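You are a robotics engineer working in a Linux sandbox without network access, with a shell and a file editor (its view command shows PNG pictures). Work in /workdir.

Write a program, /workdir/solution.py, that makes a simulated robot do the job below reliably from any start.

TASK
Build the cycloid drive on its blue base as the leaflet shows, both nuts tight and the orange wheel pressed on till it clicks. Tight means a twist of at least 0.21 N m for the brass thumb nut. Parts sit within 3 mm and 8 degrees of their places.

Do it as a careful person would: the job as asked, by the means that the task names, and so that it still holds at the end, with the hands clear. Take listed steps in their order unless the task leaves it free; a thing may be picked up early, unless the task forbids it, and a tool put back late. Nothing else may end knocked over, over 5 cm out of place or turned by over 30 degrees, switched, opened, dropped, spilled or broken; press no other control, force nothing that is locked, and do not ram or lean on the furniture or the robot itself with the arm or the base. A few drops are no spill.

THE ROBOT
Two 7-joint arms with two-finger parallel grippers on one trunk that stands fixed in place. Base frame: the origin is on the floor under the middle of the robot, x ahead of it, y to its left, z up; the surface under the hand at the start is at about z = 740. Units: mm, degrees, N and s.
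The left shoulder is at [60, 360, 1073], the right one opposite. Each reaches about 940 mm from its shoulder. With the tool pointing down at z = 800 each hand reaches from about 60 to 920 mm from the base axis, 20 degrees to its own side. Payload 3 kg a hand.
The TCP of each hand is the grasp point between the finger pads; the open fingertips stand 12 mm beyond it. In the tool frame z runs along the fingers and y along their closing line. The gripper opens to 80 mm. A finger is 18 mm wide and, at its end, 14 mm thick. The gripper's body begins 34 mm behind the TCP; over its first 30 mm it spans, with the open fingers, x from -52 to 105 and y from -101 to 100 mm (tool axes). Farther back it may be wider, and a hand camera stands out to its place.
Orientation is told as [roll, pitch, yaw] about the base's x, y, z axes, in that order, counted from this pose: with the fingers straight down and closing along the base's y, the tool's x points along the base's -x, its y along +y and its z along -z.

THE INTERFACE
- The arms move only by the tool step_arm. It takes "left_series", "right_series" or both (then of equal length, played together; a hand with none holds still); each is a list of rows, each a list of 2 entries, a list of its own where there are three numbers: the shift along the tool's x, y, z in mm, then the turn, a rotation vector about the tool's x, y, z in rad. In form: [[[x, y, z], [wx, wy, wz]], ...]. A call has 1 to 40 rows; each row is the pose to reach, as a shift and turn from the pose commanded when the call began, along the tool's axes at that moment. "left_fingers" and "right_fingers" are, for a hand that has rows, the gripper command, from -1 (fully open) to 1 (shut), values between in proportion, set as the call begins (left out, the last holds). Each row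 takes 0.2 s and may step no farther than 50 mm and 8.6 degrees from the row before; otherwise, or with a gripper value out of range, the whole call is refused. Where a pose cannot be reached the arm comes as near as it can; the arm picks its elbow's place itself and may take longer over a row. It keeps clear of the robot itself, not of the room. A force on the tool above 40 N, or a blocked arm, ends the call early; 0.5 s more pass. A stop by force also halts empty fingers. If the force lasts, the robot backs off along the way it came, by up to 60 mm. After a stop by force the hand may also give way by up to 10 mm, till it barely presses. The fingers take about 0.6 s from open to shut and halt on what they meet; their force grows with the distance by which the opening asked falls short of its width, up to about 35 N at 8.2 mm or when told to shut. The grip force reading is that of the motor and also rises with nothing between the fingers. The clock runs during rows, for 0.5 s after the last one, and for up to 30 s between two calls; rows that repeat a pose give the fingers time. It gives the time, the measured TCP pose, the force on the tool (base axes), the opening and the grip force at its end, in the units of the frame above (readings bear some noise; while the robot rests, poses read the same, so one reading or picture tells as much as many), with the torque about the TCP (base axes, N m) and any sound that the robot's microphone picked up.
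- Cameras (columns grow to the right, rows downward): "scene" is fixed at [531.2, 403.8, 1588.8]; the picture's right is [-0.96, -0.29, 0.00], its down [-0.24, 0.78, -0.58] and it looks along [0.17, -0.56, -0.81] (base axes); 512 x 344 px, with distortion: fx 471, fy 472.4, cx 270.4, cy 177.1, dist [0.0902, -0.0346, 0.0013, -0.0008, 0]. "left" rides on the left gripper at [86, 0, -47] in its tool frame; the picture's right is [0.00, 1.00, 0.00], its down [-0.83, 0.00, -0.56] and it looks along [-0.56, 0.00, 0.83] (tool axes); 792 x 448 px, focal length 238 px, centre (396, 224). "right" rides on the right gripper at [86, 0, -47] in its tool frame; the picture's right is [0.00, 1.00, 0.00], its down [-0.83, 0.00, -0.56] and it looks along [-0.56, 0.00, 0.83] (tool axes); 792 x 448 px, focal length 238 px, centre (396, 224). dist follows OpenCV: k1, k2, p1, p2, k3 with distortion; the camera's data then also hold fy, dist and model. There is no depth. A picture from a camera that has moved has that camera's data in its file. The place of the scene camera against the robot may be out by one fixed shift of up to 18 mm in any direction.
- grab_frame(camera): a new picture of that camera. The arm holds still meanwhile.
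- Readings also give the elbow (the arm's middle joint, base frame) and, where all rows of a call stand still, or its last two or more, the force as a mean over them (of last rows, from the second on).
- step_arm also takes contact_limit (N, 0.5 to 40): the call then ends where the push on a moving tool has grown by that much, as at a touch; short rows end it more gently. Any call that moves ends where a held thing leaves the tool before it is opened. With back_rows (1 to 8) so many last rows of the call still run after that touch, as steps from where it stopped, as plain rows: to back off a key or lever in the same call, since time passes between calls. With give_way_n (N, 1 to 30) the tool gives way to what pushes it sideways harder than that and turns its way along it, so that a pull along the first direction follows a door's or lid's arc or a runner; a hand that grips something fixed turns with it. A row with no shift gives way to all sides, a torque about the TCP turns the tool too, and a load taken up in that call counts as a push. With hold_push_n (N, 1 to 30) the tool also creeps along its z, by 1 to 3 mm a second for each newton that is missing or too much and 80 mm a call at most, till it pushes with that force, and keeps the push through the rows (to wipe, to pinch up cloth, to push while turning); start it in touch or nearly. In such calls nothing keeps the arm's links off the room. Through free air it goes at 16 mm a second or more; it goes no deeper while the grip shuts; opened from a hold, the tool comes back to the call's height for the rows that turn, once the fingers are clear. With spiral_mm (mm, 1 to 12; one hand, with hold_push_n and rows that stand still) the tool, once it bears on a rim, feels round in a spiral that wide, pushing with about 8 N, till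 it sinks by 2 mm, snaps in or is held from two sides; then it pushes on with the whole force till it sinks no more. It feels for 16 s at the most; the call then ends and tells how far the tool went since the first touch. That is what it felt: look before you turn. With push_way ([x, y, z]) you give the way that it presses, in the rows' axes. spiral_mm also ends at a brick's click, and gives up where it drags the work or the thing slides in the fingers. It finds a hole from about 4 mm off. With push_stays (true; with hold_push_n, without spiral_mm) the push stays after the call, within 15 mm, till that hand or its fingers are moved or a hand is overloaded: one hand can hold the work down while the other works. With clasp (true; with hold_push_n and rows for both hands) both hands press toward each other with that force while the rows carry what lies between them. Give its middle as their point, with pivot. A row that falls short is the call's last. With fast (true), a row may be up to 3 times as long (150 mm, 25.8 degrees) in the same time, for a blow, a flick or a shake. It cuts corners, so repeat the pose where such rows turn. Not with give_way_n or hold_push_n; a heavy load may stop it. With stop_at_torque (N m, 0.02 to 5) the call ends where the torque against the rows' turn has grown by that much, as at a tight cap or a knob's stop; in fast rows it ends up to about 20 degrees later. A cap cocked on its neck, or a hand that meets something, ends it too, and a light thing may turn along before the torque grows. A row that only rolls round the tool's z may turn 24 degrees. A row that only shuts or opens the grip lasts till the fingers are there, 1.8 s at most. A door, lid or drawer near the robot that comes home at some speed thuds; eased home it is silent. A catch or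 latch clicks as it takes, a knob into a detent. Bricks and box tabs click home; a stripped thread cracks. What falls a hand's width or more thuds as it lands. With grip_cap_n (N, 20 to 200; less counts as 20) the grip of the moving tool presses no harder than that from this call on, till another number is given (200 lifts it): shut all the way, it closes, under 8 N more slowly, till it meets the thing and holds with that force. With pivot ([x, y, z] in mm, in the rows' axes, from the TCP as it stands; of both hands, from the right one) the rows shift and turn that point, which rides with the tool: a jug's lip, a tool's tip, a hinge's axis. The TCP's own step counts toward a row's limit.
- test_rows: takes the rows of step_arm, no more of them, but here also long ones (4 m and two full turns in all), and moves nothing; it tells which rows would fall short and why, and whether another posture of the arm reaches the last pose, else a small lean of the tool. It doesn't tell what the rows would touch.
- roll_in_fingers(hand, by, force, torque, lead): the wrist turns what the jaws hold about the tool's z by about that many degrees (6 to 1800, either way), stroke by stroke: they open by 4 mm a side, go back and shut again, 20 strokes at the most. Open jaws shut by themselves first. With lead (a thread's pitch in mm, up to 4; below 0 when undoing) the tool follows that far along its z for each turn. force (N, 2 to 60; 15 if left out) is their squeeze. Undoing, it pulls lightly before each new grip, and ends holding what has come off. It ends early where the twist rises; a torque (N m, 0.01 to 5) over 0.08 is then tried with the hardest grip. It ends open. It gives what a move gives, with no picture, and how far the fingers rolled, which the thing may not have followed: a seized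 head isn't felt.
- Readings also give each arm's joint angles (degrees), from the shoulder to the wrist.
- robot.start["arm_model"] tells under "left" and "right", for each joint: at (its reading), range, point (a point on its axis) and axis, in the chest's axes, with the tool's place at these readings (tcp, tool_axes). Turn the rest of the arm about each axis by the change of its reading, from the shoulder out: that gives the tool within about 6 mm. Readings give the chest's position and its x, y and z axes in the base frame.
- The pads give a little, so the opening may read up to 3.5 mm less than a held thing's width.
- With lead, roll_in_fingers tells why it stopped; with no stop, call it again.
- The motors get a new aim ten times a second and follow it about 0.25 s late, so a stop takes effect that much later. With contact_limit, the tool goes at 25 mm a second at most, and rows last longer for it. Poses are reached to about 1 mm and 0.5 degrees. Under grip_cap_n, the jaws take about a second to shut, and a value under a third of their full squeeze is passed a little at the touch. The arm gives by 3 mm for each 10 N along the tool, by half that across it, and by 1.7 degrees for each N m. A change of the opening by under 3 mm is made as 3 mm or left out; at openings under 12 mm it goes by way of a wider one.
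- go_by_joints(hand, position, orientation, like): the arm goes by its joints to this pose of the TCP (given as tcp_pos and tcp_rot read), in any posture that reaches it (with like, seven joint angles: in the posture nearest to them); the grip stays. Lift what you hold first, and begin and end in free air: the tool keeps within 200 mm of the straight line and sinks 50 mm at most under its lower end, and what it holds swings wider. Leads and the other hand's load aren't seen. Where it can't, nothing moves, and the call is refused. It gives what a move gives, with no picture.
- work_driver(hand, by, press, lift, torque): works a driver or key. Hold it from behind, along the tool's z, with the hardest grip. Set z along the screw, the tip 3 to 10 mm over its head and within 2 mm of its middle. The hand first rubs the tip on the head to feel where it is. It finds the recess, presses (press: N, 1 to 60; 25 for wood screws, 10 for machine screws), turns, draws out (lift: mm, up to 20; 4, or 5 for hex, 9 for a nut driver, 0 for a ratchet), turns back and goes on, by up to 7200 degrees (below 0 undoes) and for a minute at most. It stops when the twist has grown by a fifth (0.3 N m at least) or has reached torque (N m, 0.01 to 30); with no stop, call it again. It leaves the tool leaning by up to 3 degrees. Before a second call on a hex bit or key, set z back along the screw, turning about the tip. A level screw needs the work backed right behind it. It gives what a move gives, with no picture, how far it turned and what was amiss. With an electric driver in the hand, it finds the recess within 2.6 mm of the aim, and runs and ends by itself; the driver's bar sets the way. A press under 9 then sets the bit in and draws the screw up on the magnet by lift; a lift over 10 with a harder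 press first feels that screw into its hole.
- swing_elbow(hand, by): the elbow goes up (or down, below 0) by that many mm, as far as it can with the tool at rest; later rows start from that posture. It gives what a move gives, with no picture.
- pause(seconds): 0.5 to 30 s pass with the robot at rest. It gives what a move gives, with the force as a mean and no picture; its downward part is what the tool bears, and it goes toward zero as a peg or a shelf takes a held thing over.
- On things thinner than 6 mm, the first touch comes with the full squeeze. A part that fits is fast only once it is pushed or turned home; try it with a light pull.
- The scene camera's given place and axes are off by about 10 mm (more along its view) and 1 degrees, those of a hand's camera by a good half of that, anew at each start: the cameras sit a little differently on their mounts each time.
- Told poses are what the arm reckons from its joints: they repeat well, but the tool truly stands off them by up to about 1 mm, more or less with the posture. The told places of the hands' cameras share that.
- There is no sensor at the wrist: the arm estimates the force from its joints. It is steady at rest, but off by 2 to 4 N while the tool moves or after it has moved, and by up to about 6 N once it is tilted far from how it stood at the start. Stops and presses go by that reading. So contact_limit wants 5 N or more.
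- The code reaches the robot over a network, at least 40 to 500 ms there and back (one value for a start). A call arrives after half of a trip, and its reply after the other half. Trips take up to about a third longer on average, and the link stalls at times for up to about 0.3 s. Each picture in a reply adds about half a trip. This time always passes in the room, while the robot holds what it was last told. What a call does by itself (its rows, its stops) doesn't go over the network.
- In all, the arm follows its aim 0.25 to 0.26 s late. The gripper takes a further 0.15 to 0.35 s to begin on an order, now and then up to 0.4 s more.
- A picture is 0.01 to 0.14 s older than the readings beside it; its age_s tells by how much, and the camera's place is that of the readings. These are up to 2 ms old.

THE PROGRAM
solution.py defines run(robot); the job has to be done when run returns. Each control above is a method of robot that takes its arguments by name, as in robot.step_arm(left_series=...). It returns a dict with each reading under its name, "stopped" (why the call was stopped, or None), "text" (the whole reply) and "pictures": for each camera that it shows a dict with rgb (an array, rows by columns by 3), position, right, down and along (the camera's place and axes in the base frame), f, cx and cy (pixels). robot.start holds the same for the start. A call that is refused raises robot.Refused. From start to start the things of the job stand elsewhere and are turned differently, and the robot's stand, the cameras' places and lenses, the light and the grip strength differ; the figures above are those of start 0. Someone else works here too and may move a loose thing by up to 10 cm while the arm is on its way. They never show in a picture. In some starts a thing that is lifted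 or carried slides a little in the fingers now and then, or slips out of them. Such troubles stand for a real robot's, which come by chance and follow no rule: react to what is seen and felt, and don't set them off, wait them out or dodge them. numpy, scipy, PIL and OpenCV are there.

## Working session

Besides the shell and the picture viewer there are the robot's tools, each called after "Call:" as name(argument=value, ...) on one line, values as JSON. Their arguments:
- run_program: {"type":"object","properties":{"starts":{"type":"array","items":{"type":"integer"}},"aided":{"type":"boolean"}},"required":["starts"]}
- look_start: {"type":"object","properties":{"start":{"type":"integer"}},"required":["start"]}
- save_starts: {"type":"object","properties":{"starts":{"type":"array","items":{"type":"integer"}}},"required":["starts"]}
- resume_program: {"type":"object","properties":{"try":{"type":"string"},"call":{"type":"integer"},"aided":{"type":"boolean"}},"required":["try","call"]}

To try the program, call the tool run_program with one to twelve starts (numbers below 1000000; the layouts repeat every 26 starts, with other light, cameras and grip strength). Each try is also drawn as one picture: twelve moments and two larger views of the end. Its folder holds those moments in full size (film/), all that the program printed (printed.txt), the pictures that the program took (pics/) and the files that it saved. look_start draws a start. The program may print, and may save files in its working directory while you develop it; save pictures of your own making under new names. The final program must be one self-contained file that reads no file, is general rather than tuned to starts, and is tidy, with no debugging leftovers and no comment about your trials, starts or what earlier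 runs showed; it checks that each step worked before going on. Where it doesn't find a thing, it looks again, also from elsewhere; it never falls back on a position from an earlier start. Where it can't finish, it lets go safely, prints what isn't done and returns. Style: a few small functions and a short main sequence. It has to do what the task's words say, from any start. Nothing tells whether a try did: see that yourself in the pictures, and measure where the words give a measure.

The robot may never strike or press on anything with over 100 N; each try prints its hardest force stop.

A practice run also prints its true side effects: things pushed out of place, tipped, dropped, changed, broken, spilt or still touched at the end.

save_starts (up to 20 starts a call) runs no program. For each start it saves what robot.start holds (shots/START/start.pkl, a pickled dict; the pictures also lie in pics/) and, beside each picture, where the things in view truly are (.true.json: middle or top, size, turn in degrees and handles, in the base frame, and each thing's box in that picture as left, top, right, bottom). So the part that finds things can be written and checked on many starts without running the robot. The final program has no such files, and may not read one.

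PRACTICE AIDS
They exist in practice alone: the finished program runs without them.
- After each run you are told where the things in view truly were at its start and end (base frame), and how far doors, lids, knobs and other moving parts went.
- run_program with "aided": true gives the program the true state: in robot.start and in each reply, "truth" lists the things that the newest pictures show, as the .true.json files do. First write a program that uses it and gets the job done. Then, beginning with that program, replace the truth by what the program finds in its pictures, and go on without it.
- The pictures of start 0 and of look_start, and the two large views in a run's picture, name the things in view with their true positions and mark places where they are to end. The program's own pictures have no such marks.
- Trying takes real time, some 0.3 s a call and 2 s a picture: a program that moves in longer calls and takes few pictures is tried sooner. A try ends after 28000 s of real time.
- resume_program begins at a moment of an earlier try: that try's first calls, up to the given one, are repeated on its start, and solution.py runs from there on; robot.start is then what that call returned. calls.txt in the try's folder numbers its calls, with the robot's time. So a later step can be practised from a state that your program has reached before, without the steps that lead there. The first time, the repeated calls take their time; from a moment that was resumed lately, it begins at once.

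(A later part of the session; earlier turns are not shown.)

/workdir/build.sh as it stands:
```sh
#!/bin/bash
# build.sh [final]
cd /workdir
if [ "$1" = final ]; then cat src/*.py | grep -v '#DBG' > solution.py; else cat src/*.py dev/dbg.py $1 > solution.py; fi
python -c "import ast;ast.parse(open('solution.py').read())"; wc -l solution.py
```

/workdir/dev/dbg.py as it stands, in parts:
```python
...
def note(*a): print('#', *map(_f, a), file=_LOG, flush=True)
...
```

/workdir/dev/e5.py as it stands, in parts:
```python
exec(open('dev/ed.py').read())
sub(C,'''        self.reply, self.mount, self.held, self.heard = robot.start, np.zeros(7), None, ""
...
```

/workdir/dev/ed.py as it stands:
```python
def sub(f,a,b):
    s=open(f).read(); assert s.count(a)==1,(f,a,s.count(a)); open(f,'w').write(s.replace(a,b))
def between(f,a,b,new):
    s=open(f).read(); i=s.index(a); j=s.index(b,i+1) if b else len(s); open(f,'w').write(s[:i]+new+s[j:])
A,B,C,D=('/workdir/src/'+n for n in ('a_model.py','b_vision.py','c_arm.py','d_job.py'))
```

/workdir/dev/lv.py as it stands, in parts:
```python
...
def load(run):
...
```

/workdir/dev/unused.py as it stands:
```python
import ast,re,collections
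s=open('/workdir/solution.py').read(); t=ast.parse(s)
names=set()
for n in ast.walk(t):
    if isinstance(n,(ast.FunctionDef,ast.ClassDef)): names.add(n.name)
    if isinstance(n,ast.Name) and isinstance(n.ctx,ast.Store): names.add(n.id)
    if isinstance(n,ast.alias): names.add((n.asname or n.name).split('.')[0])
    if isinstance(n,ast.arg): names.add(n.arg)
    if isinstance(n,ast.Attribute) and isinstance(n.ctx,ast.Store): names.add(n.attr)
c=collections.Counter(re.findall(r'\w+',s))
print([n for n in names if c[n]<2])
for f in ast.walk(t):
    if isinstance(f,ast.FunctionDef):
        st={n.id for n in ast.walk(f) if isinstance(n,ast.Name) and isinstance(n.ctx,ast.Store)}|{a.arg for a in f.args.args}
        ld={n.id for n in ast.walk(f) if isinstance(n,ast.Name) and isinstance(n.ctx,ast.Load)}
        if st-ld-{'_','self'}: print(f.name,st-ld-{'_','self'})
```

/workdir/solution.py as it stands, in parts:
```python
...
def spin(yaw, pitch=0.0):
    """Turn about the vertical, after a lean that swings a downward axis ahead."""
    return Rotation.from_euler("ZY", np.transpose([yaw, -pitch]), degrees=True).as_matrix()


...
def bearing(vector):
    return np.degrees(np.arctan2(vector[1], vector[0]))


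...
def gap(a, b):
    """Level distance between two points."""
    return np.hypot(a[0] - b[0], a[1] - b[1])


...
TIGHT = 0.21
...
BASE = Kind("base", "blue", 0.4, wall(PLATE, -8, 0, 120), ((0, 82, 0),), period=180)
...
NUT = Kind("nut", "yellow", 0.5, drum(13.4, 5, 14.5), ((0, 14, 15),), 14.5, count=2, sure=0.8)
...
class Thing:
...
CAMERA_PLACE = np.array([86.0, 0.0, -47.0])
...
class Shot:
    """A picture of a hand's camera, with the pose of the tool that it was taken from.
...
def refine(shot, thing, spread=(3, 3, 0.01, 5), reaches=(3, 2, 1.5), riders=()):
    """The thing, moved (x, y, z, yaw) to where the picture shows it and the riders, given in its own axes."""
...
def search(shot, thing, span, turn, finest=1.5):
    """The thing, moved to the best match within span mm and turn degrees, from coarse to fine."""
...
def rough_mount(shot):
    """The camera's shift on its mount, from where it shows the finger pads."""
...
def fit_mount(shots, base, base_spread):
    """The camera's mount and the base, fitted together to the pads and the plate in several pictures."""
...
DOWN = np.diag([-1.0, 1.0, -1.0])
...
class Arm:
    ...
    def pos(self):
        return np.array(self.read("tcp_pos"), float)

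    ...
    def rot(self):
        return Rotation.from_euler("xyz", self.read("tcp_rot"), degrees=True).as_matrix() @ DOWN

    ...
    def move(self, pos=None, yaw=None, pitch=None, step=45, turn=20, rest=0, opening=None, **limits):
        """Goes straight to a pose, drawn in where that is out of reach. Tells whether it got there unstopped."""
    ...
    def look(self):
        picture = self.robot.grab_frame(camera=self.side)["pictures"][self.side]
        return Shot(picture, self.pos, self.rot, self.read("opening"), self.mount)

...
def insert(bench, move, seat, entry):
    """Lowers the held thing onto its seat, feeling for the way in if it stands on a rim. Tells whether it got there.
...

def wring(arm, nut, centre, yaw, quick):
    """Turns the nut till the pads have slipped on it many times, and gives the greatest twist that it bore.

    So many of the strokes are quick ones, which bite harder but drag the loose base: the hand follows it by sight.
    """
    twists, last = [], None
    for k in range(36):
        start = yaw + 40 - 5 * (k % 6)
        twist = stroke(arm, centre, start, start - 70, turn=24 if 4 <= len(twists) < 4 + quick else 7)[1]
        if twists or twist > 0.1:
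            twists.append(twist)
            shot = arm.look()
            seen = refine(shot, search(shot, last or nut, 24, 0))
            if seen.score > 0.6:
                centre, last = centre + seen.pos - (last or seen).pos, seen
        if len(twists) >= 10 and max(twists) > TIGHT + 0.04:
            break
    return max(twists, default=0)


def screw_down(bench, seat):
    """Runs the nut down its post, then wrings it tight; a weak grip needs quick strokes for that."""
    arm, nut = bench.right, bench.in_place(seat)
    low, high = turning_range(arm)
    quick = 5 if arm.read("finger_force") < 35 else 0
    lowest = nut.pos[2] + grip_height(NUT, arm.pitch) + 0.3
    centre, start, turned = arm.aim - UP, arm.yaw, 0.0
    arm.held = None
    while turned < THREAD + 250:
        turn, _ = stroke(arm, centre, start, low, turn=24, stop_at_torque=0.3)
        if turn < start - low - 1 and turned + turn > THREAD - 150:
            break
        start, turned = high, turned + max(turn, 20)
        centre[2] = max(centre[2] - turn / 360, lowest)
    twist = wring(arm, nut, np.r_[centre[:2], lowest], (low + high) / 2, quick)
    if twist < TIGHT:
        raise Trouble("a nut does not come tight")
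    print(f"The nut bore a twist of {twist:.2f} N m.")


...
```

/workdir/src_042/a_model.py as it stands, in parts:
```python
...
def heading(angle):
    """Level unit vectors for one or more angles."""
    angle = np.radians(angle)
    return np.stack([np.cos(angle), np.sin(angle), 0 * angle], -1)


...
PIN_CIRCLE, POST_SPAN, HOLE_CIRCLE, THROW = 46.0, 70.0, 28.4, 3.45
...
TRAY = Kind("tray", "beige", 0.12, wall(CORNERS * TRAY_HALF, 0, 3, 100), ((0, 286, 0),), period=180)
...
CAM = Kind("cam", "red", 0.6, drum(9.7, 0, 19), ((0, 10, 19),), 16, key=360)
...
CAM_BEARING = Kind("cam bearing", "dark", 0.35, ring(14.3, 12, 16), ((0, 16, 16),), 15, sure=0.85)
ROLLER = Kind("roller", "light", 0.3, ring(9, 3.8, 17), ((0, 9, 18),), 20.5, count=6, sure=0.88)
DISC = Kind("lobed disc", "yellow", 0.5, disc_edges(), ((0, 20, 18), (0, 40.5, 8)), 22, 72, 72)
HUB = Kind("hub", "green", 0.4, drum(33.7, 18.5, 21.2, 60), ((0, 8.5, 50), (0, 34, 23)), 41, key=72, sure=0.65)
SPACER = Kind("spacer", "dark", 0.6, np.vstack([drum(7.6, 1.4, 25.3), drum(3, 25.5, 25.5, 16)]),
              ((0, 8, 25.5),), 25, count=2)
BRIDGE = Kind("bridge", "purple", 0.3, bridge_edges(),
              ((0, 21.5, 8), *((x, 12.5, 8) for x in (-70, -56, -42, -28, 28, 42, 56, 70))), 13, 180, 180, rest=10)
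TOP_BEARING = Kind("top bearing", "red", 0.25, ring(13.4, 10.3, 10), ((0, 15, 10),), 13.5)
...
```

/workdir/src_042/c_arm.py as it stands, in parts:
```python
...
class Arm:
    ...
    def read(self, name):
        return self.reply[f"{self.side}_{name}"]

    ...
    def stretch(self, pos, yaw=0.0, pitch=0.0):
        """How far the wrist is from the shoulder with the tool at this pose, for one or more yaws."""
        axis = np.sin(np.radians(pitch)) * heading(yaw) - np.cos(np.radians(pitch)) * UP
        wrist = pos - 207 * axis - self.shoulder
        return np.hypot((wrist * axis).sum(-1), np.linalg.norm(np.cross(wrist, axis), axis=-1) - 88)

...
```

View /workdir/pics/a.png

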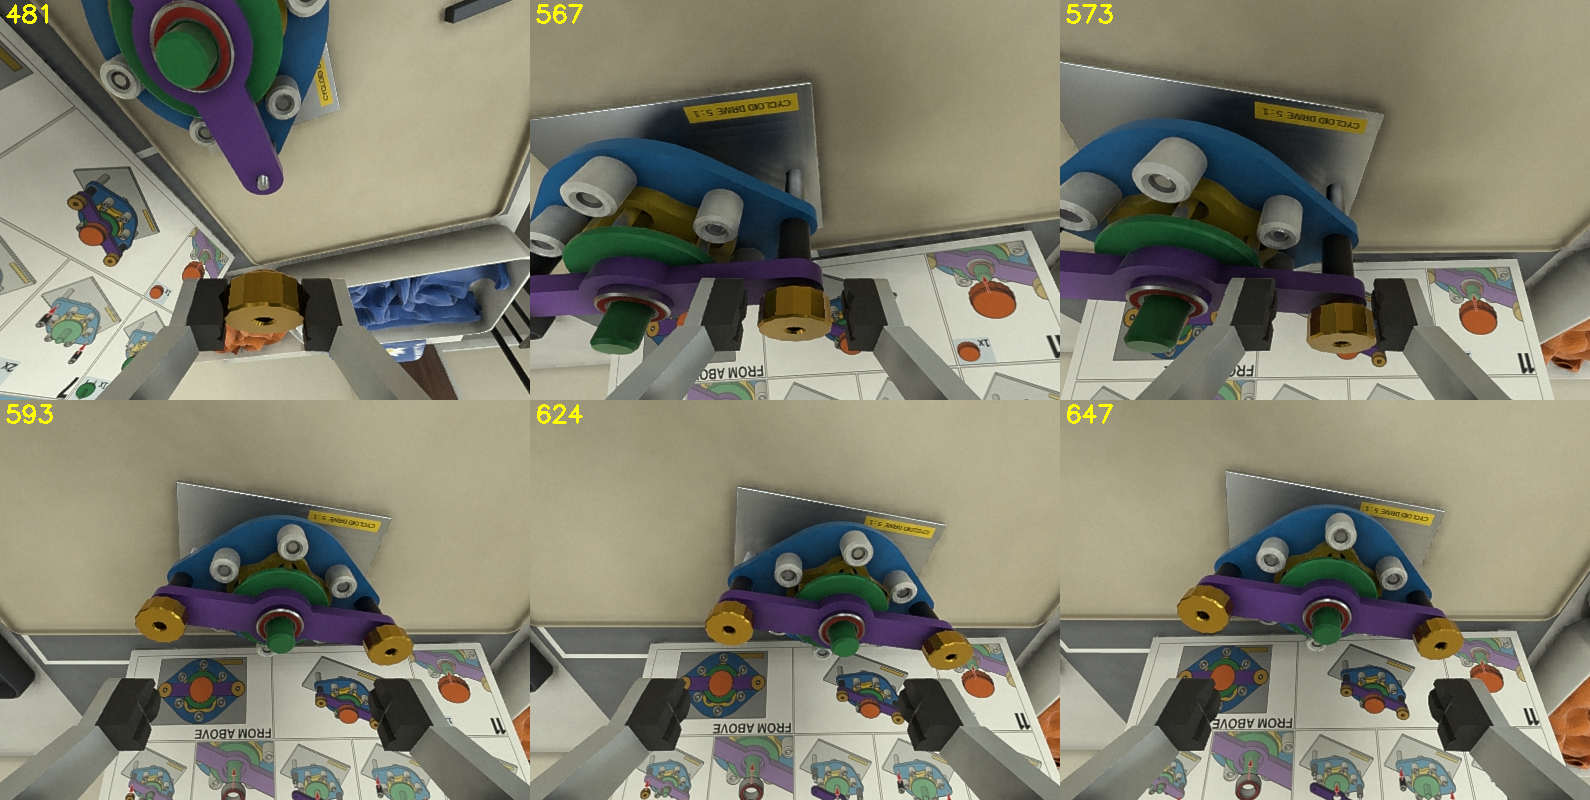

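```bash
cd /workdir && cat dev/resumed.py dev/x9.py; cat > dev/t70.py <<'EOF'
import sys, json, glob, os, numpy as np, cv2
sys.path.insert(0,'/workdir')
from solution import *
def shot(f, opening, mount):
    j=json.load(open(f)); p=np.array(j['position']); R=np.array([j['right'],j['down'],j['along']]).T
    return j, p, R, cv2.imread(f[:-5]+'.png')[...,::-1]
def make(run):
    fs=sorted(glob.glob(f'runs/{run}/pics/*_right.json'))[1:]
    # told camera = true tool pose * fixed told offset: take it from the first picture (yaw 0, level)
    j0,p0,R0,_=shot(fs[1],80,None); A=DOWN.T@R0
    def S(f,opening,mount):
        j,p,R,im=shot(f,opening,mount); rot=Rotation.from_matrix(R@A.T).as_matrix()
        return Shot(dict(rgb=im,f=j['f'],cx=j['cx'],cy=j['cy']),p-rot@CAMERA_PLACE,rot,opening,mount)
    return fs,S
run=sys.argv[1]; fs,S=make(run)
shots=[S(f,80,np.zeros(7)) for f in fs[1:5]]
shots[0].mount=rough_mount(shots[0])
base=Thing(BASE,np.array([790,float(sys.argv[2]),796.]),0); base=refine(shots[0],search(shots[0],base,12,3))
mount,base=fit_mount(shots,base,(4,4,4,2)); print(mount.round(1),base.pos.round(1),round(base.yaw,1))
np.set_printoptions(precision=1,suppress=True)
for f in fs:
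    s=S(f,36,mount)
    if 838<s.pos[2]<850 and gap(s.pos,base.pos)<90 and f>fs[50]:
        nut=Thing(NUT,np.r_[s.pos[:2],base.pos[2]+33.5]); seen=refine(s,search(s,nut,24,0))
        b=refine(s,search(s,base,20,12))
        yaw=bearing(-s.rot[:,0])
        print(os.path.basename(f)[:3],'tcp',s.pos,round(yaw),'nut-tcp (ahead,left)',((seen.pos-s.pos)@spin(yaw))[:2],round(seen.score,2),'nut',seen.pos[:2],'base',b.pos[:2],round(b.yaw,1),round(b.score,2))
EOF
python dev/t70.py 046_start145 -75; python dev/t70.py 042_start131 -75
```

```text
# ---- taking up a run after the disc
def take_up(bench):
    arm = bench.right; shot = arm.look_from(np.array([640., -180]), 0, TRAVEL + 100)
    T = [x for x in _N[1] if 'roller' in x['name']]
    c = np.mean([x['centre'] for x in T], 0) if len(T) == 6 else np.array([790, -175, 0.])
    arm.mount = shot.mount = rough_mount(shot)
    def find_base(self): self.base = Thing(BASE, np.r_[c[:2], 796], 0.); return shot
    Bench.find_base = find_base
    _fit = fit_mount
    globals()['fit_mount'] = lambda *a: (lambda m, b: (m, replace(b, score=b.score + .3)))(*_fit(*a))
    disc = next(x for x in _N[1] if 'disc' in x['name'])
    bench.built = [Thing(CAM, np.zeros(3)), Thing(CAM_BEARING, np.zeros(3)), *[Thing(ROLLER, PIN_CIRCLE * heading(60. * k)) for k in range(6)], Thing(DISC, np.array([3.4, 0, 0]), wrap(disc['yaw'] - 90 + 72, 72))]
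    return bench.built[-1]


def tell(tag, kind):
    note(tag, [(x['centre'], x['tilt'], x['yaw']) for x in _N[1] or [] if kind.name in x['name']])
_lc = look_closely
def look_closely(bench, move):
    r = _lc(bench, move); tell('TRUE', HUB if move.thing.kind in forms(HUB) else WHEEL); return r
def build(bench):
    disc = take_up(bench); bench.prepare()
    note('PLAY hub')
    mount(bench, HUB, (0, 0, 2), entry=19, yaw=disc.yaw)
[ 0.1 -1.1  9.1 -0.1  0.2 -0.2 -0.6] [789.1 -74.5 796.3] 0.2
422 tcp [ 789.7 -144.4  844.2] 36 nut-tcp (ahead,left) [-2.4 -0.1] 0.84 nut [ 787.8 -145.8] base [787.7 -62.7] -10.6 0.19
427 tcp [ 789.6 -144.6  844.4] 31 nut-tcp (ahead,left) [-2.3 -0.1] 0.82 nut [ 787.7 -145.9] base [788.1 -65.8] -12.7 0.24
432 tcp [ 790.4 -144.3  844.4] 26 nut-tcp (ahead,left) [-2.7 -0.2] 0.79 nut [ 788.  -145.6] base [788.9 -67.6] -14.8 0.23
438 tcp [ 790.3 -144.8  844.4] 21 nut-tcp (ahead,left) [-2.4  0.1] 0.81 nut [ 788.  -145.6] base [787.4 -75.4] 1.4 0.42
443 tcp [ 790.1 -144.9  844.4] 16 nut-tcp (ahead,left) [-2.5 -0.2] 0.79 nut [ 787.7 -145.7] base [787.2 -75.5] 1.3 0.4
448 tcp [ 789.4 -145.   844.4] 11 nut-tcp (ahead,left) [-2.6 -0.2] 0.79 nut [ 786.9 -145.7] base [789.3 -70.5] -5.8 0.21
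453 tcp [ 788.9 -144.4  844.1] 36 nut-tcp (ahead,left) [-2.9 -0.2] 0.89 nut [ 786.7 -146.3] base [787.8 -65.5] -11.6 0.2
458 tcp [ 788.5 -144.8  844.3] 31 nut-tcp (ahead,left) [-2.7 -0.1] 0.91 nut [ 786.2 -146.3] base [787.7 -65.2] -13.0 0.22
463 tcp [ 788.5 -144.7  844.4] 26 nut-tcp (ahead,left) [-3.4 -0. ] 0.9 nut [ 785.4 -146.3] base [787.  -63.3] -10.3 0.23
469 tcp [ 787.1 -145.3  844. ] 21 nut-tcp (ahead,left) [-2.3 -0.2] 0.73 nut [ 785.  -146.3] base [786.4 -75.7] -19.1 0.26
567 tcp [786.4   0.  845.2] -13 nut-tcp (ahead,left) [9.2 0.1] 0.66 nut [795.4  -1.9] base [791.4 -71.2] -5.7 0.39
573 tcp [785.8  -4.6 844. ] -1 nut-tcp (ahead,left) [20.2  6.9] 0.55 nut [806.1   2.1] base [796.7 -66.3] -10.0 0.51
[-1.8 -6.7 -8.2  0.1 -0.1  0.9 -0.1] [790.8 -76.3 796.3] -0.1
428 tcp [ 791.  -146.4  844.6] 31 nut-tcp (ahead,left) [-2.2  0. ] 0.92 nut [ 789.1 -147.5] base [788.6 -68.7] -7.2 0.21
433 tcp [ 790.7 -146.3  844.5] 26 nut-tcp (ahead,left) [-2.5 -0.5] 0.85 nut [ 788.7 -147.8] base [789.4 -77.8] 0.1 0.46
439 tcp [ 791.  -146.   845.2] 21 nut-tcp (ahead,left) [-2.3 -0.4] 0.85 nut [ 789.1 -147.2] base [791.  -73.9] -4.3 0.26
444 tcp [ 790.5 -145.   844.8] 16 nut-tcp (ahead,left) [-2.4 -1.3] 0.83 nut [ 788.5 -147. ] base [789.2 -77.4] 0.4 0.49
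449 tcp [ 789.9 -146.1  844.8] 11 nut-tcp (ahead,left) [-2.5 -0.8] 0.74 nut [ 787.6 -147.3] base [788.8 -77.8] -0.1 0.45
454 tcp [ 789.  -145.5  844.8] 36 nut-tcp (ahead,left) [-3.  -1.1] 0.95 nut [ 787.2 -148.2] base [788.7 -77.8] -0.8 0.38
459 tcp [ 789.2 -146.6  844.8] 31 nut-tcp (ahead,left) [-3.1 -0.1] 0.94 nut [ 786.6 -148.3] base [788.7 -77.6] -13.5 0.29
465 tcp [ 788.8 -147.1  844.8] 26 nut-tcp (ahead,left) [-3.1  0. ] 0.88 nut [ 786.  -148.5] base [788.6 -78.2] -15.8 0.33
470 tcp [ 787.2 -146.8  844.8] 21 nut-tcp (ahead,left) [-2.  -0.8] 0.87 nut [ 785.6 -148.3] base [790.8 -74.5] -7.0 0.2
475 tcp [ 787.1 -146.3  844.6] 16 nut-tcp (ahead,left) [-2.1 -1.3] 0.79 nut [ 785.5 -148.1] base [788.4 -78.4] -1.6 0.48
480 tcp [ 786.7 -146.6  844.8] 11 nut-tcp (ahead,left) [-2.2 -1.4] 0.8 nut [ 784.8 -148.4] base [787.9 -78.8] -1.6 0.48
485 tcp [ 786.  -146.9  845.1] 36 nut-tcp (ahead,left) [-2.1 -1. ] 0.95 nut [ 784.9 -148.9] base [787.9 -78.6] -2.0 0.37
491 tcp [ 786.9 -147.5  845.1] 31 nut-tcp (ahead,left) [-2.5  0. ] 0.96 nut [ 784.8 -148.8] base [787.9 -78.3] -12.6 0.28
496 tcp [ 786.6 -147.1  844.7] 26 nut-tcp (ahead,left) [-2.1 -0.6] 0.93 nut [ 785.  -148.5] base [787.9 -78.4] -15.8 0.32
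501 tcp [ 786.6 -147.1  844.9] 21 nut-tcp (ahead,left) [-2.2 -0.8] 0.86 nut [ 784.9 -148.6] base [788.  -78.6] -2.0 0.47
506 tcp [ 787.  -146.5  844.5] 16 nut-tcp (ahead,left) [-2.6 -1.3] 0.81 nut [ 784.9 -148.6] base [788.1 -79.1] -1.5 0.46
596 tcp [791.5  -7.2 845.8] -4 nut-tcp (ahead,left) [-2.   0.1] 0.56 nut [789.6  -7. ] base [788.3 -77.1] -1.9 0.46
602 tcp [791.5  -7.3 845.3] -9 nut-tcp (ahead,left) [-2.7  0. ] 0.61 nut [788.9  -6.8] base [788.3 -76.7] -2.0 0.43
607 tcp [791.   -6.9 846. ] -14 nut-tcp (ahead,left) [-1.2 -0.4] 0.7 nut [789.7  -7. ] base [788.2 -77.2] -2.0 0.41
612 tcp [791.7  -7.2 846. ] -19 nut-tcp (ahead,left) [-1.9 -0.4] 0.7 nut [789.7  -7. ] base [788.3 -77.2] -2.0 0.4
617 tcp [791.3  -6.6 846.2] -24 nut-tcp (ahead,left) [-1.5 -0.4] 0.73 nut [789.8  -6.3] base [788.4 -76.7] -2.1 0.4
622 tcp [791.9  -6.4 846. ] -29 nut-tcp (ahead,left) [-1.4 -0.4] 0.69 nut [790.4  -6.1] base [788.6 -76.5] -2.3 0.41
627 tcp [792.4  -5.5 846.1] -4 nut-tcp (ahead,left) [-2.  -1.2] 0.54 nut [790.3  -6.6] base [788.7 -76.5] -2.3 0.48
632 tcp [792.4  -6.3 846.2] -9 nut-tcp (ahead,left) [-1.5  0.1] 0.55 nut [790.9  -6. ] base [789.  -76.1] -2.6 0.43
637 tcp [793.1  -6.5 845.5] -14 nut-tcp (ahead,left) [-1.8  0.1] 0.61 nut [791.4  -5.9] base [789.3 -76.2] -2.8 0.42
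643 tcp [793.7  -6.2 845.9] -19 nut-tcp (ahead,left) [-2.  -0.1] 0.8 nut [791.8  -5.6] base [789.5 -75.9] -2.9 0.4
```

```bash
cd /workdir && nproc && cat > dev/t71.py <<'EOF'
exec(open('/workdir/dev/t70.py').read().split('run=sys.argv')[0])
run=sys.argv[1]; fs,S=make(run)
shots=[S(f,80,np.zeros(7)) for f in fs[1:5]]
shots[0].mount=rough_mount(shots[0])
base=Thing(BASE,np.r_[shots[0].pos[:2]+[15,0],796.],0); base=refine(shots[0],search(shots[0],base,12,3))
mount,base=fit_mount(shots,base,(4,4,4,2))
rows={0:[],1:[]}
for f in fs[40:]:
    s=S(f,36,mount)
    if 838<s.pos[2]<850 and 60<gap(s.pos,base.pos)<85:
        nut=Thing(NUT,np.r_[s.pos[:2],base.pos[2]+33.5]); seen=refine(s,search(s,nut,24,0)); yaw=bearing(-s.rot[:,0])
        rows[int(s.pos[1]>base.pos[1])].append([*((seen.pos-s.pos)@spin(yaw))[:2],seen.score,s.pos[2]-base.pos[2]])
np.set_printoptions(precision=1,suppress=True)
print(run[-3:],*[f'n{len(r)} first{np.array(r[0][:2])} med{np.median(r,0)[:2]} max{np.abs(np.array(r)[:,:2]-np.median(r,0)[:2]).max():.1f} s{np.min(r,0)[2]:.2f}/{np.median(r,0)[2]:.2f} z{np.median(r,0)[3]:.1f} |' for r in rows.values() if r])
EOF
ls -d runs/042_* runs/046_* | xargs -n1 basename | OMP_NUM_THREADS=1 xargs -P 4 -n1 python dev/t71.py | sort
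```

```text
2
128 n10 first[-2.6 -0.2] med[-2.5  0. ] max0.6 s0.73/0.80 z47.7 | n10 first[-1.7 -0.1] med[-2.  0.] max1.0 s0.71/0.77 z47.7 |
129 n10 first[-1.6 -0.2] med[-1.9 -0.1] max0.9 s0.79/0.87 z47.9 | n10 first[-0.9 -0.1] med[-1.4  0. ] max1.0 s0.85/0.90 z48.0 |
130 n10 first[-2.9 -0. ] med[-3.2 -1. ] max1.9 s0.89/0.93 z48.2 | n10 first[-1.5  0.8] med[-1.7  0.8] max0.8 s0.85/0.89 z48.0 |
131 n16 first[-2.2  0. ] med[-2.3 -0.8] max0.8 s0.73/0.88 z48.5 | n10 first[-2.   0.1] med[-1.8 -0.2] max1.0 s0.54/0.65 z49.7 |
132 n10 first[-1.9  0.8] med[-1.9  0.6] max0.8 s0.88/0.93 z48.3 | n10 first[-0.8 -0.1] med[-1.  -0.1] max0.9 s0.81/0.89 z48.3 |
133 n10 first[-1.  -0.1] med[-1. -0.] max0.7 s0.89/0.97 z48.1 | n10 first[-1.6 -0. ] med[-1.2 -0. ] max0.4 s0.89/0.96 z48.2 |
134 n10 first[-1.3 -0.2] med[-1.3  0. ] max1.4 s0.55/0.66 z48.4 | n10 first[ 0.1 -0.1] med[-0.4  0.5] max0.8 s0.56/0.68 z48.1 |
135 n10 first[-3.3 -0.4] med[-3.4 -0.5] max1.3 s0.76/0.79 z48.1 | n15 first[-1.5 -0.4] med[-1.8 -0.3] max0.7 s0.67/0.78 z48.0 |
136 n14 first[-1.3 -0.2] med[-1.5 -0.2] max1.3 s0.88/0.94 z48.1 | n10 first[-1.3  0.4] med[-0.9  0.7] max1.4 s0.89/0.94 z47.8 |
137 n10 first[-4.6  0.8] med[-4.2  0.5] max1.3 s0.47/0.52 z47.3 | n10 first[-3.6  0.9] med[-4.   0.8] max1.8 s0.43/0.50 z48.4 |
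138 n10 first[-3.  -0.7] med[-2.4 -0.8] max0.9 s0.91/0.95 z48.6 | n10 first[-0.6  1.2] med[-1.   1.1] max1.0 s0.88/0.93 z48.4 |
139 n10 first[-1.9  0.2] med[-2.5  0.1] max0.8 s0.86/0.92 z48.0 | n10 first[-1.4  0.1] med[-0.5  0.5] max1.1 s0.85/0.89 z47.3 |
140 n10 first[-2.5 -0.3] med[-2.5 -0.3] max0.9 s0.77/0.87 z48.2 | n15 first[-1.2 -0.2] med[-1.   0.4] max1.0 s0.81/0.87 z48.1 |
141 n10 first[-1.8 -0.1] med[-1.9 -0.2] max1.3 s0.80/0.90 z47.5 | n10 first[-1.6  0.7] med[-1.1  0.8] max1.0 s0.84/0.91 z47.7 |
142 n10 first[-2.3  0.3] med[-2.2 -0. ] max1.2 s0.83/0.92 z47.6 | n10 first[-1.6  0. ] med[-1.3 -0.1] max0.8 s0.88/0.93 z47.4 |
143 n10 first[-1.4 -0.1] med[-2.  -0.1] max1.0 s0.86/0.89 z48.4 | n10 first[-1.9  0.1] med[-1.5  0.1] max1.1 s0.85/0.89 z48.2 |
144 n10 first[-2.7 -1.3] med[-2.4 -1.3] max1.7 s0.92/0.96 z48.1 | n10 first[-1.2 -0. ] med[-1.3 -0. ] max1.0 s0.94/0.96 z48.0 |
145 n10 first[-2.4 -0.1] med[-2.6 -0.1] max0.9 s0.73/0.82 z48.0 | n2 first[9.2 0.1] med[14.7  3.5] max5.5 s0.55/0.61 z48.3 |
146 n10 first[-2.7 -0.1] med[-2.4 -0.7] max0.7 s0.75/0.78 z47.9 | n10 first[-1.9 -0. ] med[-2.1 -0. ] max0.6 s0.73/0.79 z48.1 |
147 n10 first[-1.5 -0.2] med[-1.7 -0.1] max0.7 s0.85/0.93 z48.5 | n10 first[-0.9  0.3] med[-1.2  0.2] max0.8 s0.82/0.89 z48.4 |
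148 n10 first[-1.4 -0.1] med[-1.4 -0. ] max1.1 s0.76/0.83 z48.5 | n10 first[-0.9 -0.1] med[-1.1 -0. ] max1.1 s0.81/0.89 z48.8 |
149 n10 first[-1.9 -0.3] med[-1.8 -0.2] max0.6 s0.81/0.91 z48.2 | n10 first[-0.8 -0.1] med[-0.5  1. ] max2.3 s0.75/0.88 z48.2 |
150 n10 first[-1.5 -0.6] med[-1.8 -0.8] max1.1 s0.79/0.89 z48.9 | n10 first[-0.9  0.9] med[-1.2  0.1] max0.8 s0.84/0.91 z48.4 |
151 n10 first[-2.3 -0. ] med[-2.2 -0. ] max1.0 s0.83/0.89 z47.8 | n10 first[-1.5  0. ] med[-1.9  0.1] max1.1 s0.80/0.86 z47.8 |
```

```bash
cd /workdir && cat > dev/x12.py <<'EOF'


_stroke = stroke
def stroke(arm, centre, *a, **k):
    r = _stroke(arm, centre, *a, **k)
    note('J', arm.read('joint angles'), 'off', arm.pos - centre, 'stretch', arm.stretch(centre, arm.yaw, arm.pitch))
    return r
def build(bench):
    arm = bench.right
    arm.mount, arm.calibrated = np.array([0.1, -1.1, 9.1, -0.1, 0.2, -0.2, -0.6]), True
    bench.left.parked = True
    bench.base, bench.tray = Thing(BASE, np.array([787.3, -75.6, 796.3]), -1.), Thing(TRAY, np.array([734., -74, 746.3]), 0.)
    bench.built = [Thing(CAM, np.zeros(3)), Thing(CAM_BEARING, np.zeros(3)), *[Thing(ROLLER, PIN_CIRCLE * heading(60. * k)) for k in range(6)], Thing(DISC, np.array([3.4, 0, 0])),
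        Thing(HUB, np.array([0, 0, 2.])), Thing(SPACER, np.array([0, 70., 0])), Thing(SPACER, np.array([0, -70., 0])), Thing(BRIDGE, np.array([0, 0, 25.5]), 90), Thing(TOP_BEARING, np.array([0, 0, 28.5])), Thing(NUT, np.array([0, -70, 33.5]))]
    bench.loose = [Thing(NUT, np.array([669., 51, 746.3]))]
    mount(bench, NUT, (0, POST_SPAN, 33.5), entry=43, stop=39.5, fasten=screw_down)
EOF
./build.sh dev/x12.py
```

```text
1400 solution.py
```

Call:
resume_program(try="runs/046_start145", call=422, aided=true)

```text
start 145: the program ran to its end; ended at 877 s after 129 calls; force stops 0; side effects: none; picture: runs/047_start145/film.png
truly, at the start (base frame, mm): ring roller middle [845.0, 165.0, 755.0], turned -90.0 degrees; ring roller middle [845.0, 113.0, 755.0], turned -90.0 degrees; ring roller middle [845.0, 61.0, 755.0], turned -90.0 degrees; ring roller middle [793.0, 165.0, 755.0], turned -90.0 degrees; ring roller middle [793.0, 113.0, 755.0], turned -90.0 degrees; ring roller middle [793.0, 61.0, 755.0], turned -90.0 degrees; bridge spacer middle [735.0, 165.0, 759.0], turned -90.0 degrees; bridge spacer middle [735.0, 113.0, 759.0], turned -90.0 degrees; eccentric cam middle [735.0, 61.0, 755.0], turned -90.0 degrees; cam bearing middle [635.0, 160.0, 754.0], turned 180.0 degrees; lobed disc middle [817.0, -243.0, 755.0], turned 60.0 degrees; output hub middle [706.0, -257.0, 771.0], turned 97.0 degrees; bearing bridge middle [640.0, -75.0, 760.0], turned -90.0 degrees; top bearing middle [668.0, -331.0, 751.0], turned 62.0 degrees; brass thumb nut middle [630.0, 100.0, 753.0], turned 180.0 degrees; brass thumb nut middle [670.0, 50.0, 753.0], turned 180.0 degrees
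truly, at the end (base frame, mm): ring roller middle [745.0, -71.0, 805.0], turned -86.0 degrees; ring roller middle [765.0, -112.0, 805.0], turned 101.0 degrees; ring roller middle [811.0, -116.0, 805.0], turned -39.0 degrees; ring roller middle [770.0, -33.0, 805.0], turned -93.0 degrees; ring roller middle [816.0, -36.0, 805.0], turned -13.0 degrees; ring roller middle [836.0, -77.0, 805.0], turned 39.0 degrees; bridge spacer middle [786.0, -145.0, 809.0], turned -114.0 degrees; bridge spacer middle [795.0, -5.0, 809.0], turned -29.0 degrees; eccentric cam middle [794.0, -74.0, 805.0], turned -82.0 degrees; cam bearing middle [794.0, -73.0, 804.0], turned 114.0 degrees; lobed disc middle [795.0, -75.0, 805.0], turned 49.0 degrees; output hub middle [791.0, -74.0, 823.0], turned 122.0 degrees; bearing bridge middle [791.0, -74.0, 825.0], turned -95.0 degrees; top bearing middle [791.0, -74.0, 829.0], turned 135.0 degrees; brass thumb nut middle [786.0, -144.0, 837.0], turned -87.0 degrees; brass thumb nut middle [796.0, -5.0, 837.0], turned -150.0 degrees
The nut bore a twist of 0.31 N m.
The drive is built.
```

```bash
cd /workdir && ./build.sh final; f=$(ls -d runs/047*)/log.txt; grep -E "^# (stroke|J|follow|plan|insert)" $f | cut -c3-130 | awk '/^stroke/{printf "%s ", $0; next} {print}' | sed 's/stroke //; s/  */ /g' | head -50; grep -o "\[[\"'].*" $f | cut -c1-110 | sort | uniq -c
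```

```text
1326 solution.py
plan right <nut [669. 51. 746.3] 0.0 s0.00> [788.52 -5.61 835.8 ] 8 24.00 60.00 10.38 0 0
insert 0 0.01 [-0.01 -0.68 0.01]
60.00 -48.00 0.02 J [15.3, 73.6, 32.9, 38.5, -40.9, 72.9, 86.2] off [0. 0.7 0.2] stretch 714.00
98.00 -48.00 0.07 J [16.2, 73.0, 30.1, 38.8, -38.3, 72.3, 85.9] off [-0.3 0.4 -0.5] stretch 714.01
98.00 -48.00 0.02 J [16.4, 73.4, 30.0, 38.2, -38.2, 72.6, 85.5] off [-0.2 0.6 -0.89] stretch 714.02
98.00 -48.00 -0.01 J [16.1, 73.4, 30.6, 38.4, -38.7, 72.4, 85.6] off [-0.1 1.1 -0.39] stretch 714.04
98.00 -48.00 -0.01 J [15.1, 74.6, 34.6, 37.4, -42.8, 73.7, 86.4] off [ 0.1 0.7 -0.18] stretch 714.05
98.00 -48.00 0.00 J [15.6, 74.2, 32.7, 37.6, -40.8, 73.1, 86.2] off [ 0.2 0.3 -0.48] stretch 714.06
98.00 -48.00 0.01 J [15.6, 74.2, 33.0, 37.7, -41.2, 73.2, 86.3] off [0. 0.8 0.23] stretch 714.08
98.00 -48.00 -0.04 J [15.5, 73.9, 32.6, 38.3, -41.0, 72.8, 86.3] off [ 0.2 0.2 -0.47] stretch 714.09
98.00 -48.00 0.03 J [16.5, 73.7, 30.1, 37.7, -38.3, 72.7, 85.6] off [-0.2 0.7 0.24] stretch 714.10
98.00 -48.00 -0.09 J [15.2, 74.5, 33.8, 37.8, -42.0, 73.1, 86.3] off [ 0.2 0.4 -0.56] stretch 714.12
98.00 -48.00 0.11 J [16.3, 73.5, 30.2, 38.3, -38.5, 72.3, 85.7] off [0. 0.3 0.35] stretch 714.13
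98.00 -48.00 -0.08 J [15.4, 74.6, 33.5, 37.6, -41.8, 73.2, 86.2] off [ 0.1 0.3 -0.34] stretch 714.14
98.00 -48.00 -0.13 J [15.7, 74.1, 32.2, 38.1, -40.5, 72.6, 86.1] off [-0.1 0.4 -0.53] stretch 714.15
98.00 -48.00 -0.17 J [16.8, 74.4, 30.2, 36.7, -38.7, 73.2, 85.5] off [ 0.2 0.6 -0.13] stretch 714.15
98.00 -48.00 0.09 J [15.4, 74.6, 33.8, 37.6, -42.3, 73.2, 86.6] off [ 0.2 0.3 -0.43] stretch 714.15
98.00 62.70 -0.02 J [1.6, 74.5, 50.9, 50.9, -48.3, 65.1, -23.2] off [-0.4 0.1 -0.43] stretch 699.81
65.00 -5.00 0.12 J [7.2, 70.1, 39.9, 52.2, -46.5, 63.2, 47.7] off [ 0. 1.4 -0.73] stretch 698.25
follow <nut [784.36 -5.17 829.49] 0.0 s0.58> [-3.26 1.26 -0. ]
60.00 -10.00 0.04 J [8.7, 69.3, 36.8, 51.8, -43.8, 63.1, 52.0] off [ 0.3 0.4 -0.63] stretch 699.55
follow <nut [784.52 -4.7 829.49] 0.0 s0.59> [-3.1 1.72 -0. ]
55.00 -15.00 0.28 J [9.5, 69.9, 36.7, 50.2, -44.1, 64.3, 56.3] off [ 0.4 1.2 -0.43] stretch 701.03
follow <nut [784.77 -4.59 829.49] 0.0 s0.61> [-2.86 1.84 -0. ]
50.00 -20.00 0.31 J [11.2, 69.1, 33.2, 49.9, -41.0, 64.1, 60.4] off [-0.2 1.6 -0.43] stretch 702.67
follow <nut [785.03 -4.23 829.49] 0.0 s0.62> [ 0.26 0.36 -0. ]
45.00 -25.00 0.29 J [12.5, 70.0, 32.2, 47.4, -40.2, 65.8, 65.1] off [ 0.34 1.54 -0.23] stretch 704.86
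follow <nut [786.52 -3.63 829.49] 0.0 s0.61> [ 1.49 0.6 -0. ]
40.00 -30.00 0.23 J [14.2, 70.6, 30.0, 45.1, -38.2, 66.8, 68.9] off [ 0.05 1.04 -0.33] stretch 708.38
follow <nut [787.16 -3.17 829.49] 0.0 s0.69> [ 0.64 0.46 -0. ]
65.00 -5.00 0.15 J [11.7, 68.0, 30.4, 51.2, -36.9, 61.3, 44.6] off [-0.19 0.48 -0.52] stretch 701.02
follow <nut [787.74 -4.59 829.49] 0.0 s0.74> [ 0.59 -1.43 -0. ]
60.00 -10.00 0.14 J [12.8, 68.0, 28.5, 50.3, -35.3, 61.8, 49.1] off [ 0.42 0.61 -0.12] stretch 702.20
follow <nut [789.24 -4.28 829.49] 0.0 s0.66> [ 1.5 0.31 -0. ]
55.00 -15.00 -0.01 J [13.6, 69.6, 29.2, 47.3, -36.4, 63.8, 54.2] off [ 0.02 2.39 -0.42] stretch 705.15
follow <nut [791.61 -3.79 829.49] 0.0 s0.61> [ 2.37 0.49 -0. ]
50.00 -20.00 -0.05 J [15.1, 70.6, 27.2, 44.3, -34.3, 65.2, 57.6] off [-0.34 1.5 -0.62] stretch 709.12
follow <nut [791.14 -3.66 829.48] 0.0 s0.59> [-0.46 0.13 -0. ]
      1 ["stopped in row 3 (right hand): the force on the tool changed by as much as was asked; the commanded pose now
      1 ['stopped in row 3 (right hand): the torque grew by the amount asked; the commanded pose is now the measured o
```

```bash
cd /workdir && cat > /tmp/e.py <<'EOF'
exec(open('dev/ed.py').read())
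s = open(D).read()
a, b = s.index('def wring('), s.index('def screw_down(')
s = s[:a] + '''def follow(arm, nut, centre, last):
    """The hand's place, moved along with the nut since it was last seen, and the nut as it shows now.

    With no last sight of it, a small offset is put down to the camera, in which a nut so near shows 2 mm short.
    """
    due = last or replace(nut, pos=np.r_[centre[:2], nut.pos[2]] - 2 * heading(arm.yaw))
    shot = arm.look()
    seen = refine(shot, search(shot, due, 24, 0))
    note('follow', seen, seen.pos - due.pos)  #DBG
    if seen.score < 0.4:
        return centre, last
    return centre + (seen.pos - due.pos) * bool(last or gap(seen.pos, due.pos) > 4), seen


def wring(arm, nut, centre, yaw, quick):
    """Turns the nut till the pads have slipped on it many times, and gives the greatest twist that it bore.

    So many of the strokes are quick ones, which bite harder but drag the loose base: the hand follows it by sight.
    """
    twists, last = [], None
    arm.move(centre, yaw - 40, turn=24, rest=1)
    for k in range(36):
        centre, last = follow(arm, nut, centre, last if len(twists) > 1 else None)
        start = yaw + 40 - 5 * (k % 6)
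        twist = stroke(arm, centre, start, start - 70, turn=24 if 4 <= len(twists) < 4 + quick else 7)[1]
        if twists or twist > 0.1:
            twists.append(twist)
        if len(twists) >= 10 and max(twists) > TIGHT + 0.04:
            break
    return max(twists, default=0)


''' + s[b:]
open(D, 'w').write(s)
EOF
python /tmp/e.py && ./build.sh final && python dev/unused.py && awk 'length>120' solution.py && cp solution.py final_048.py && cat > dev/t72.py <<'EOF'
exec(open('/workdir/dev/t70.py').read().split('run=sys.argv')[0])
fs,S=make('046_start145'); mount=np.array([0.1,-1.1,9.1,-0.1,0.2,-0.2,-0.6])
np.set_printoptions(precision=1,suppress=True)
last=None
for n,c,keep in (('422',(790,-145),0),('427',(790,-145),1),('567',(786,-5.5),0),('573',(786,-5.5),0)):
    s=S([f for f in fs if n+'_' in f][0],36,mount)
    class A: yaw=bearing(-s.rot[:,0]); look=staticmethod(lambda: s)
    centre,last=follow(A,Thing(NUT,np.r_[c,829.8]),np.r_[c,844.3],last if keep else None); print(n,centre,last.pos,round(last.score,2))
EOF
python dev/t72.py
```

```text
1337 solution.py
[]
422 [ 790.  -145.   844.3] [ 787.9 -145.9  829.8] 0.87
427 [ 789.9 -145.1  844.3] [ 787.9 -146.   829.8] 0.82
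567 [797.5  -2.5 844.3] [795.6  -2.  829.8] 0.66
573 [808.2   1.9 844.3] [806.2   1.9 829.8] 0.57
```

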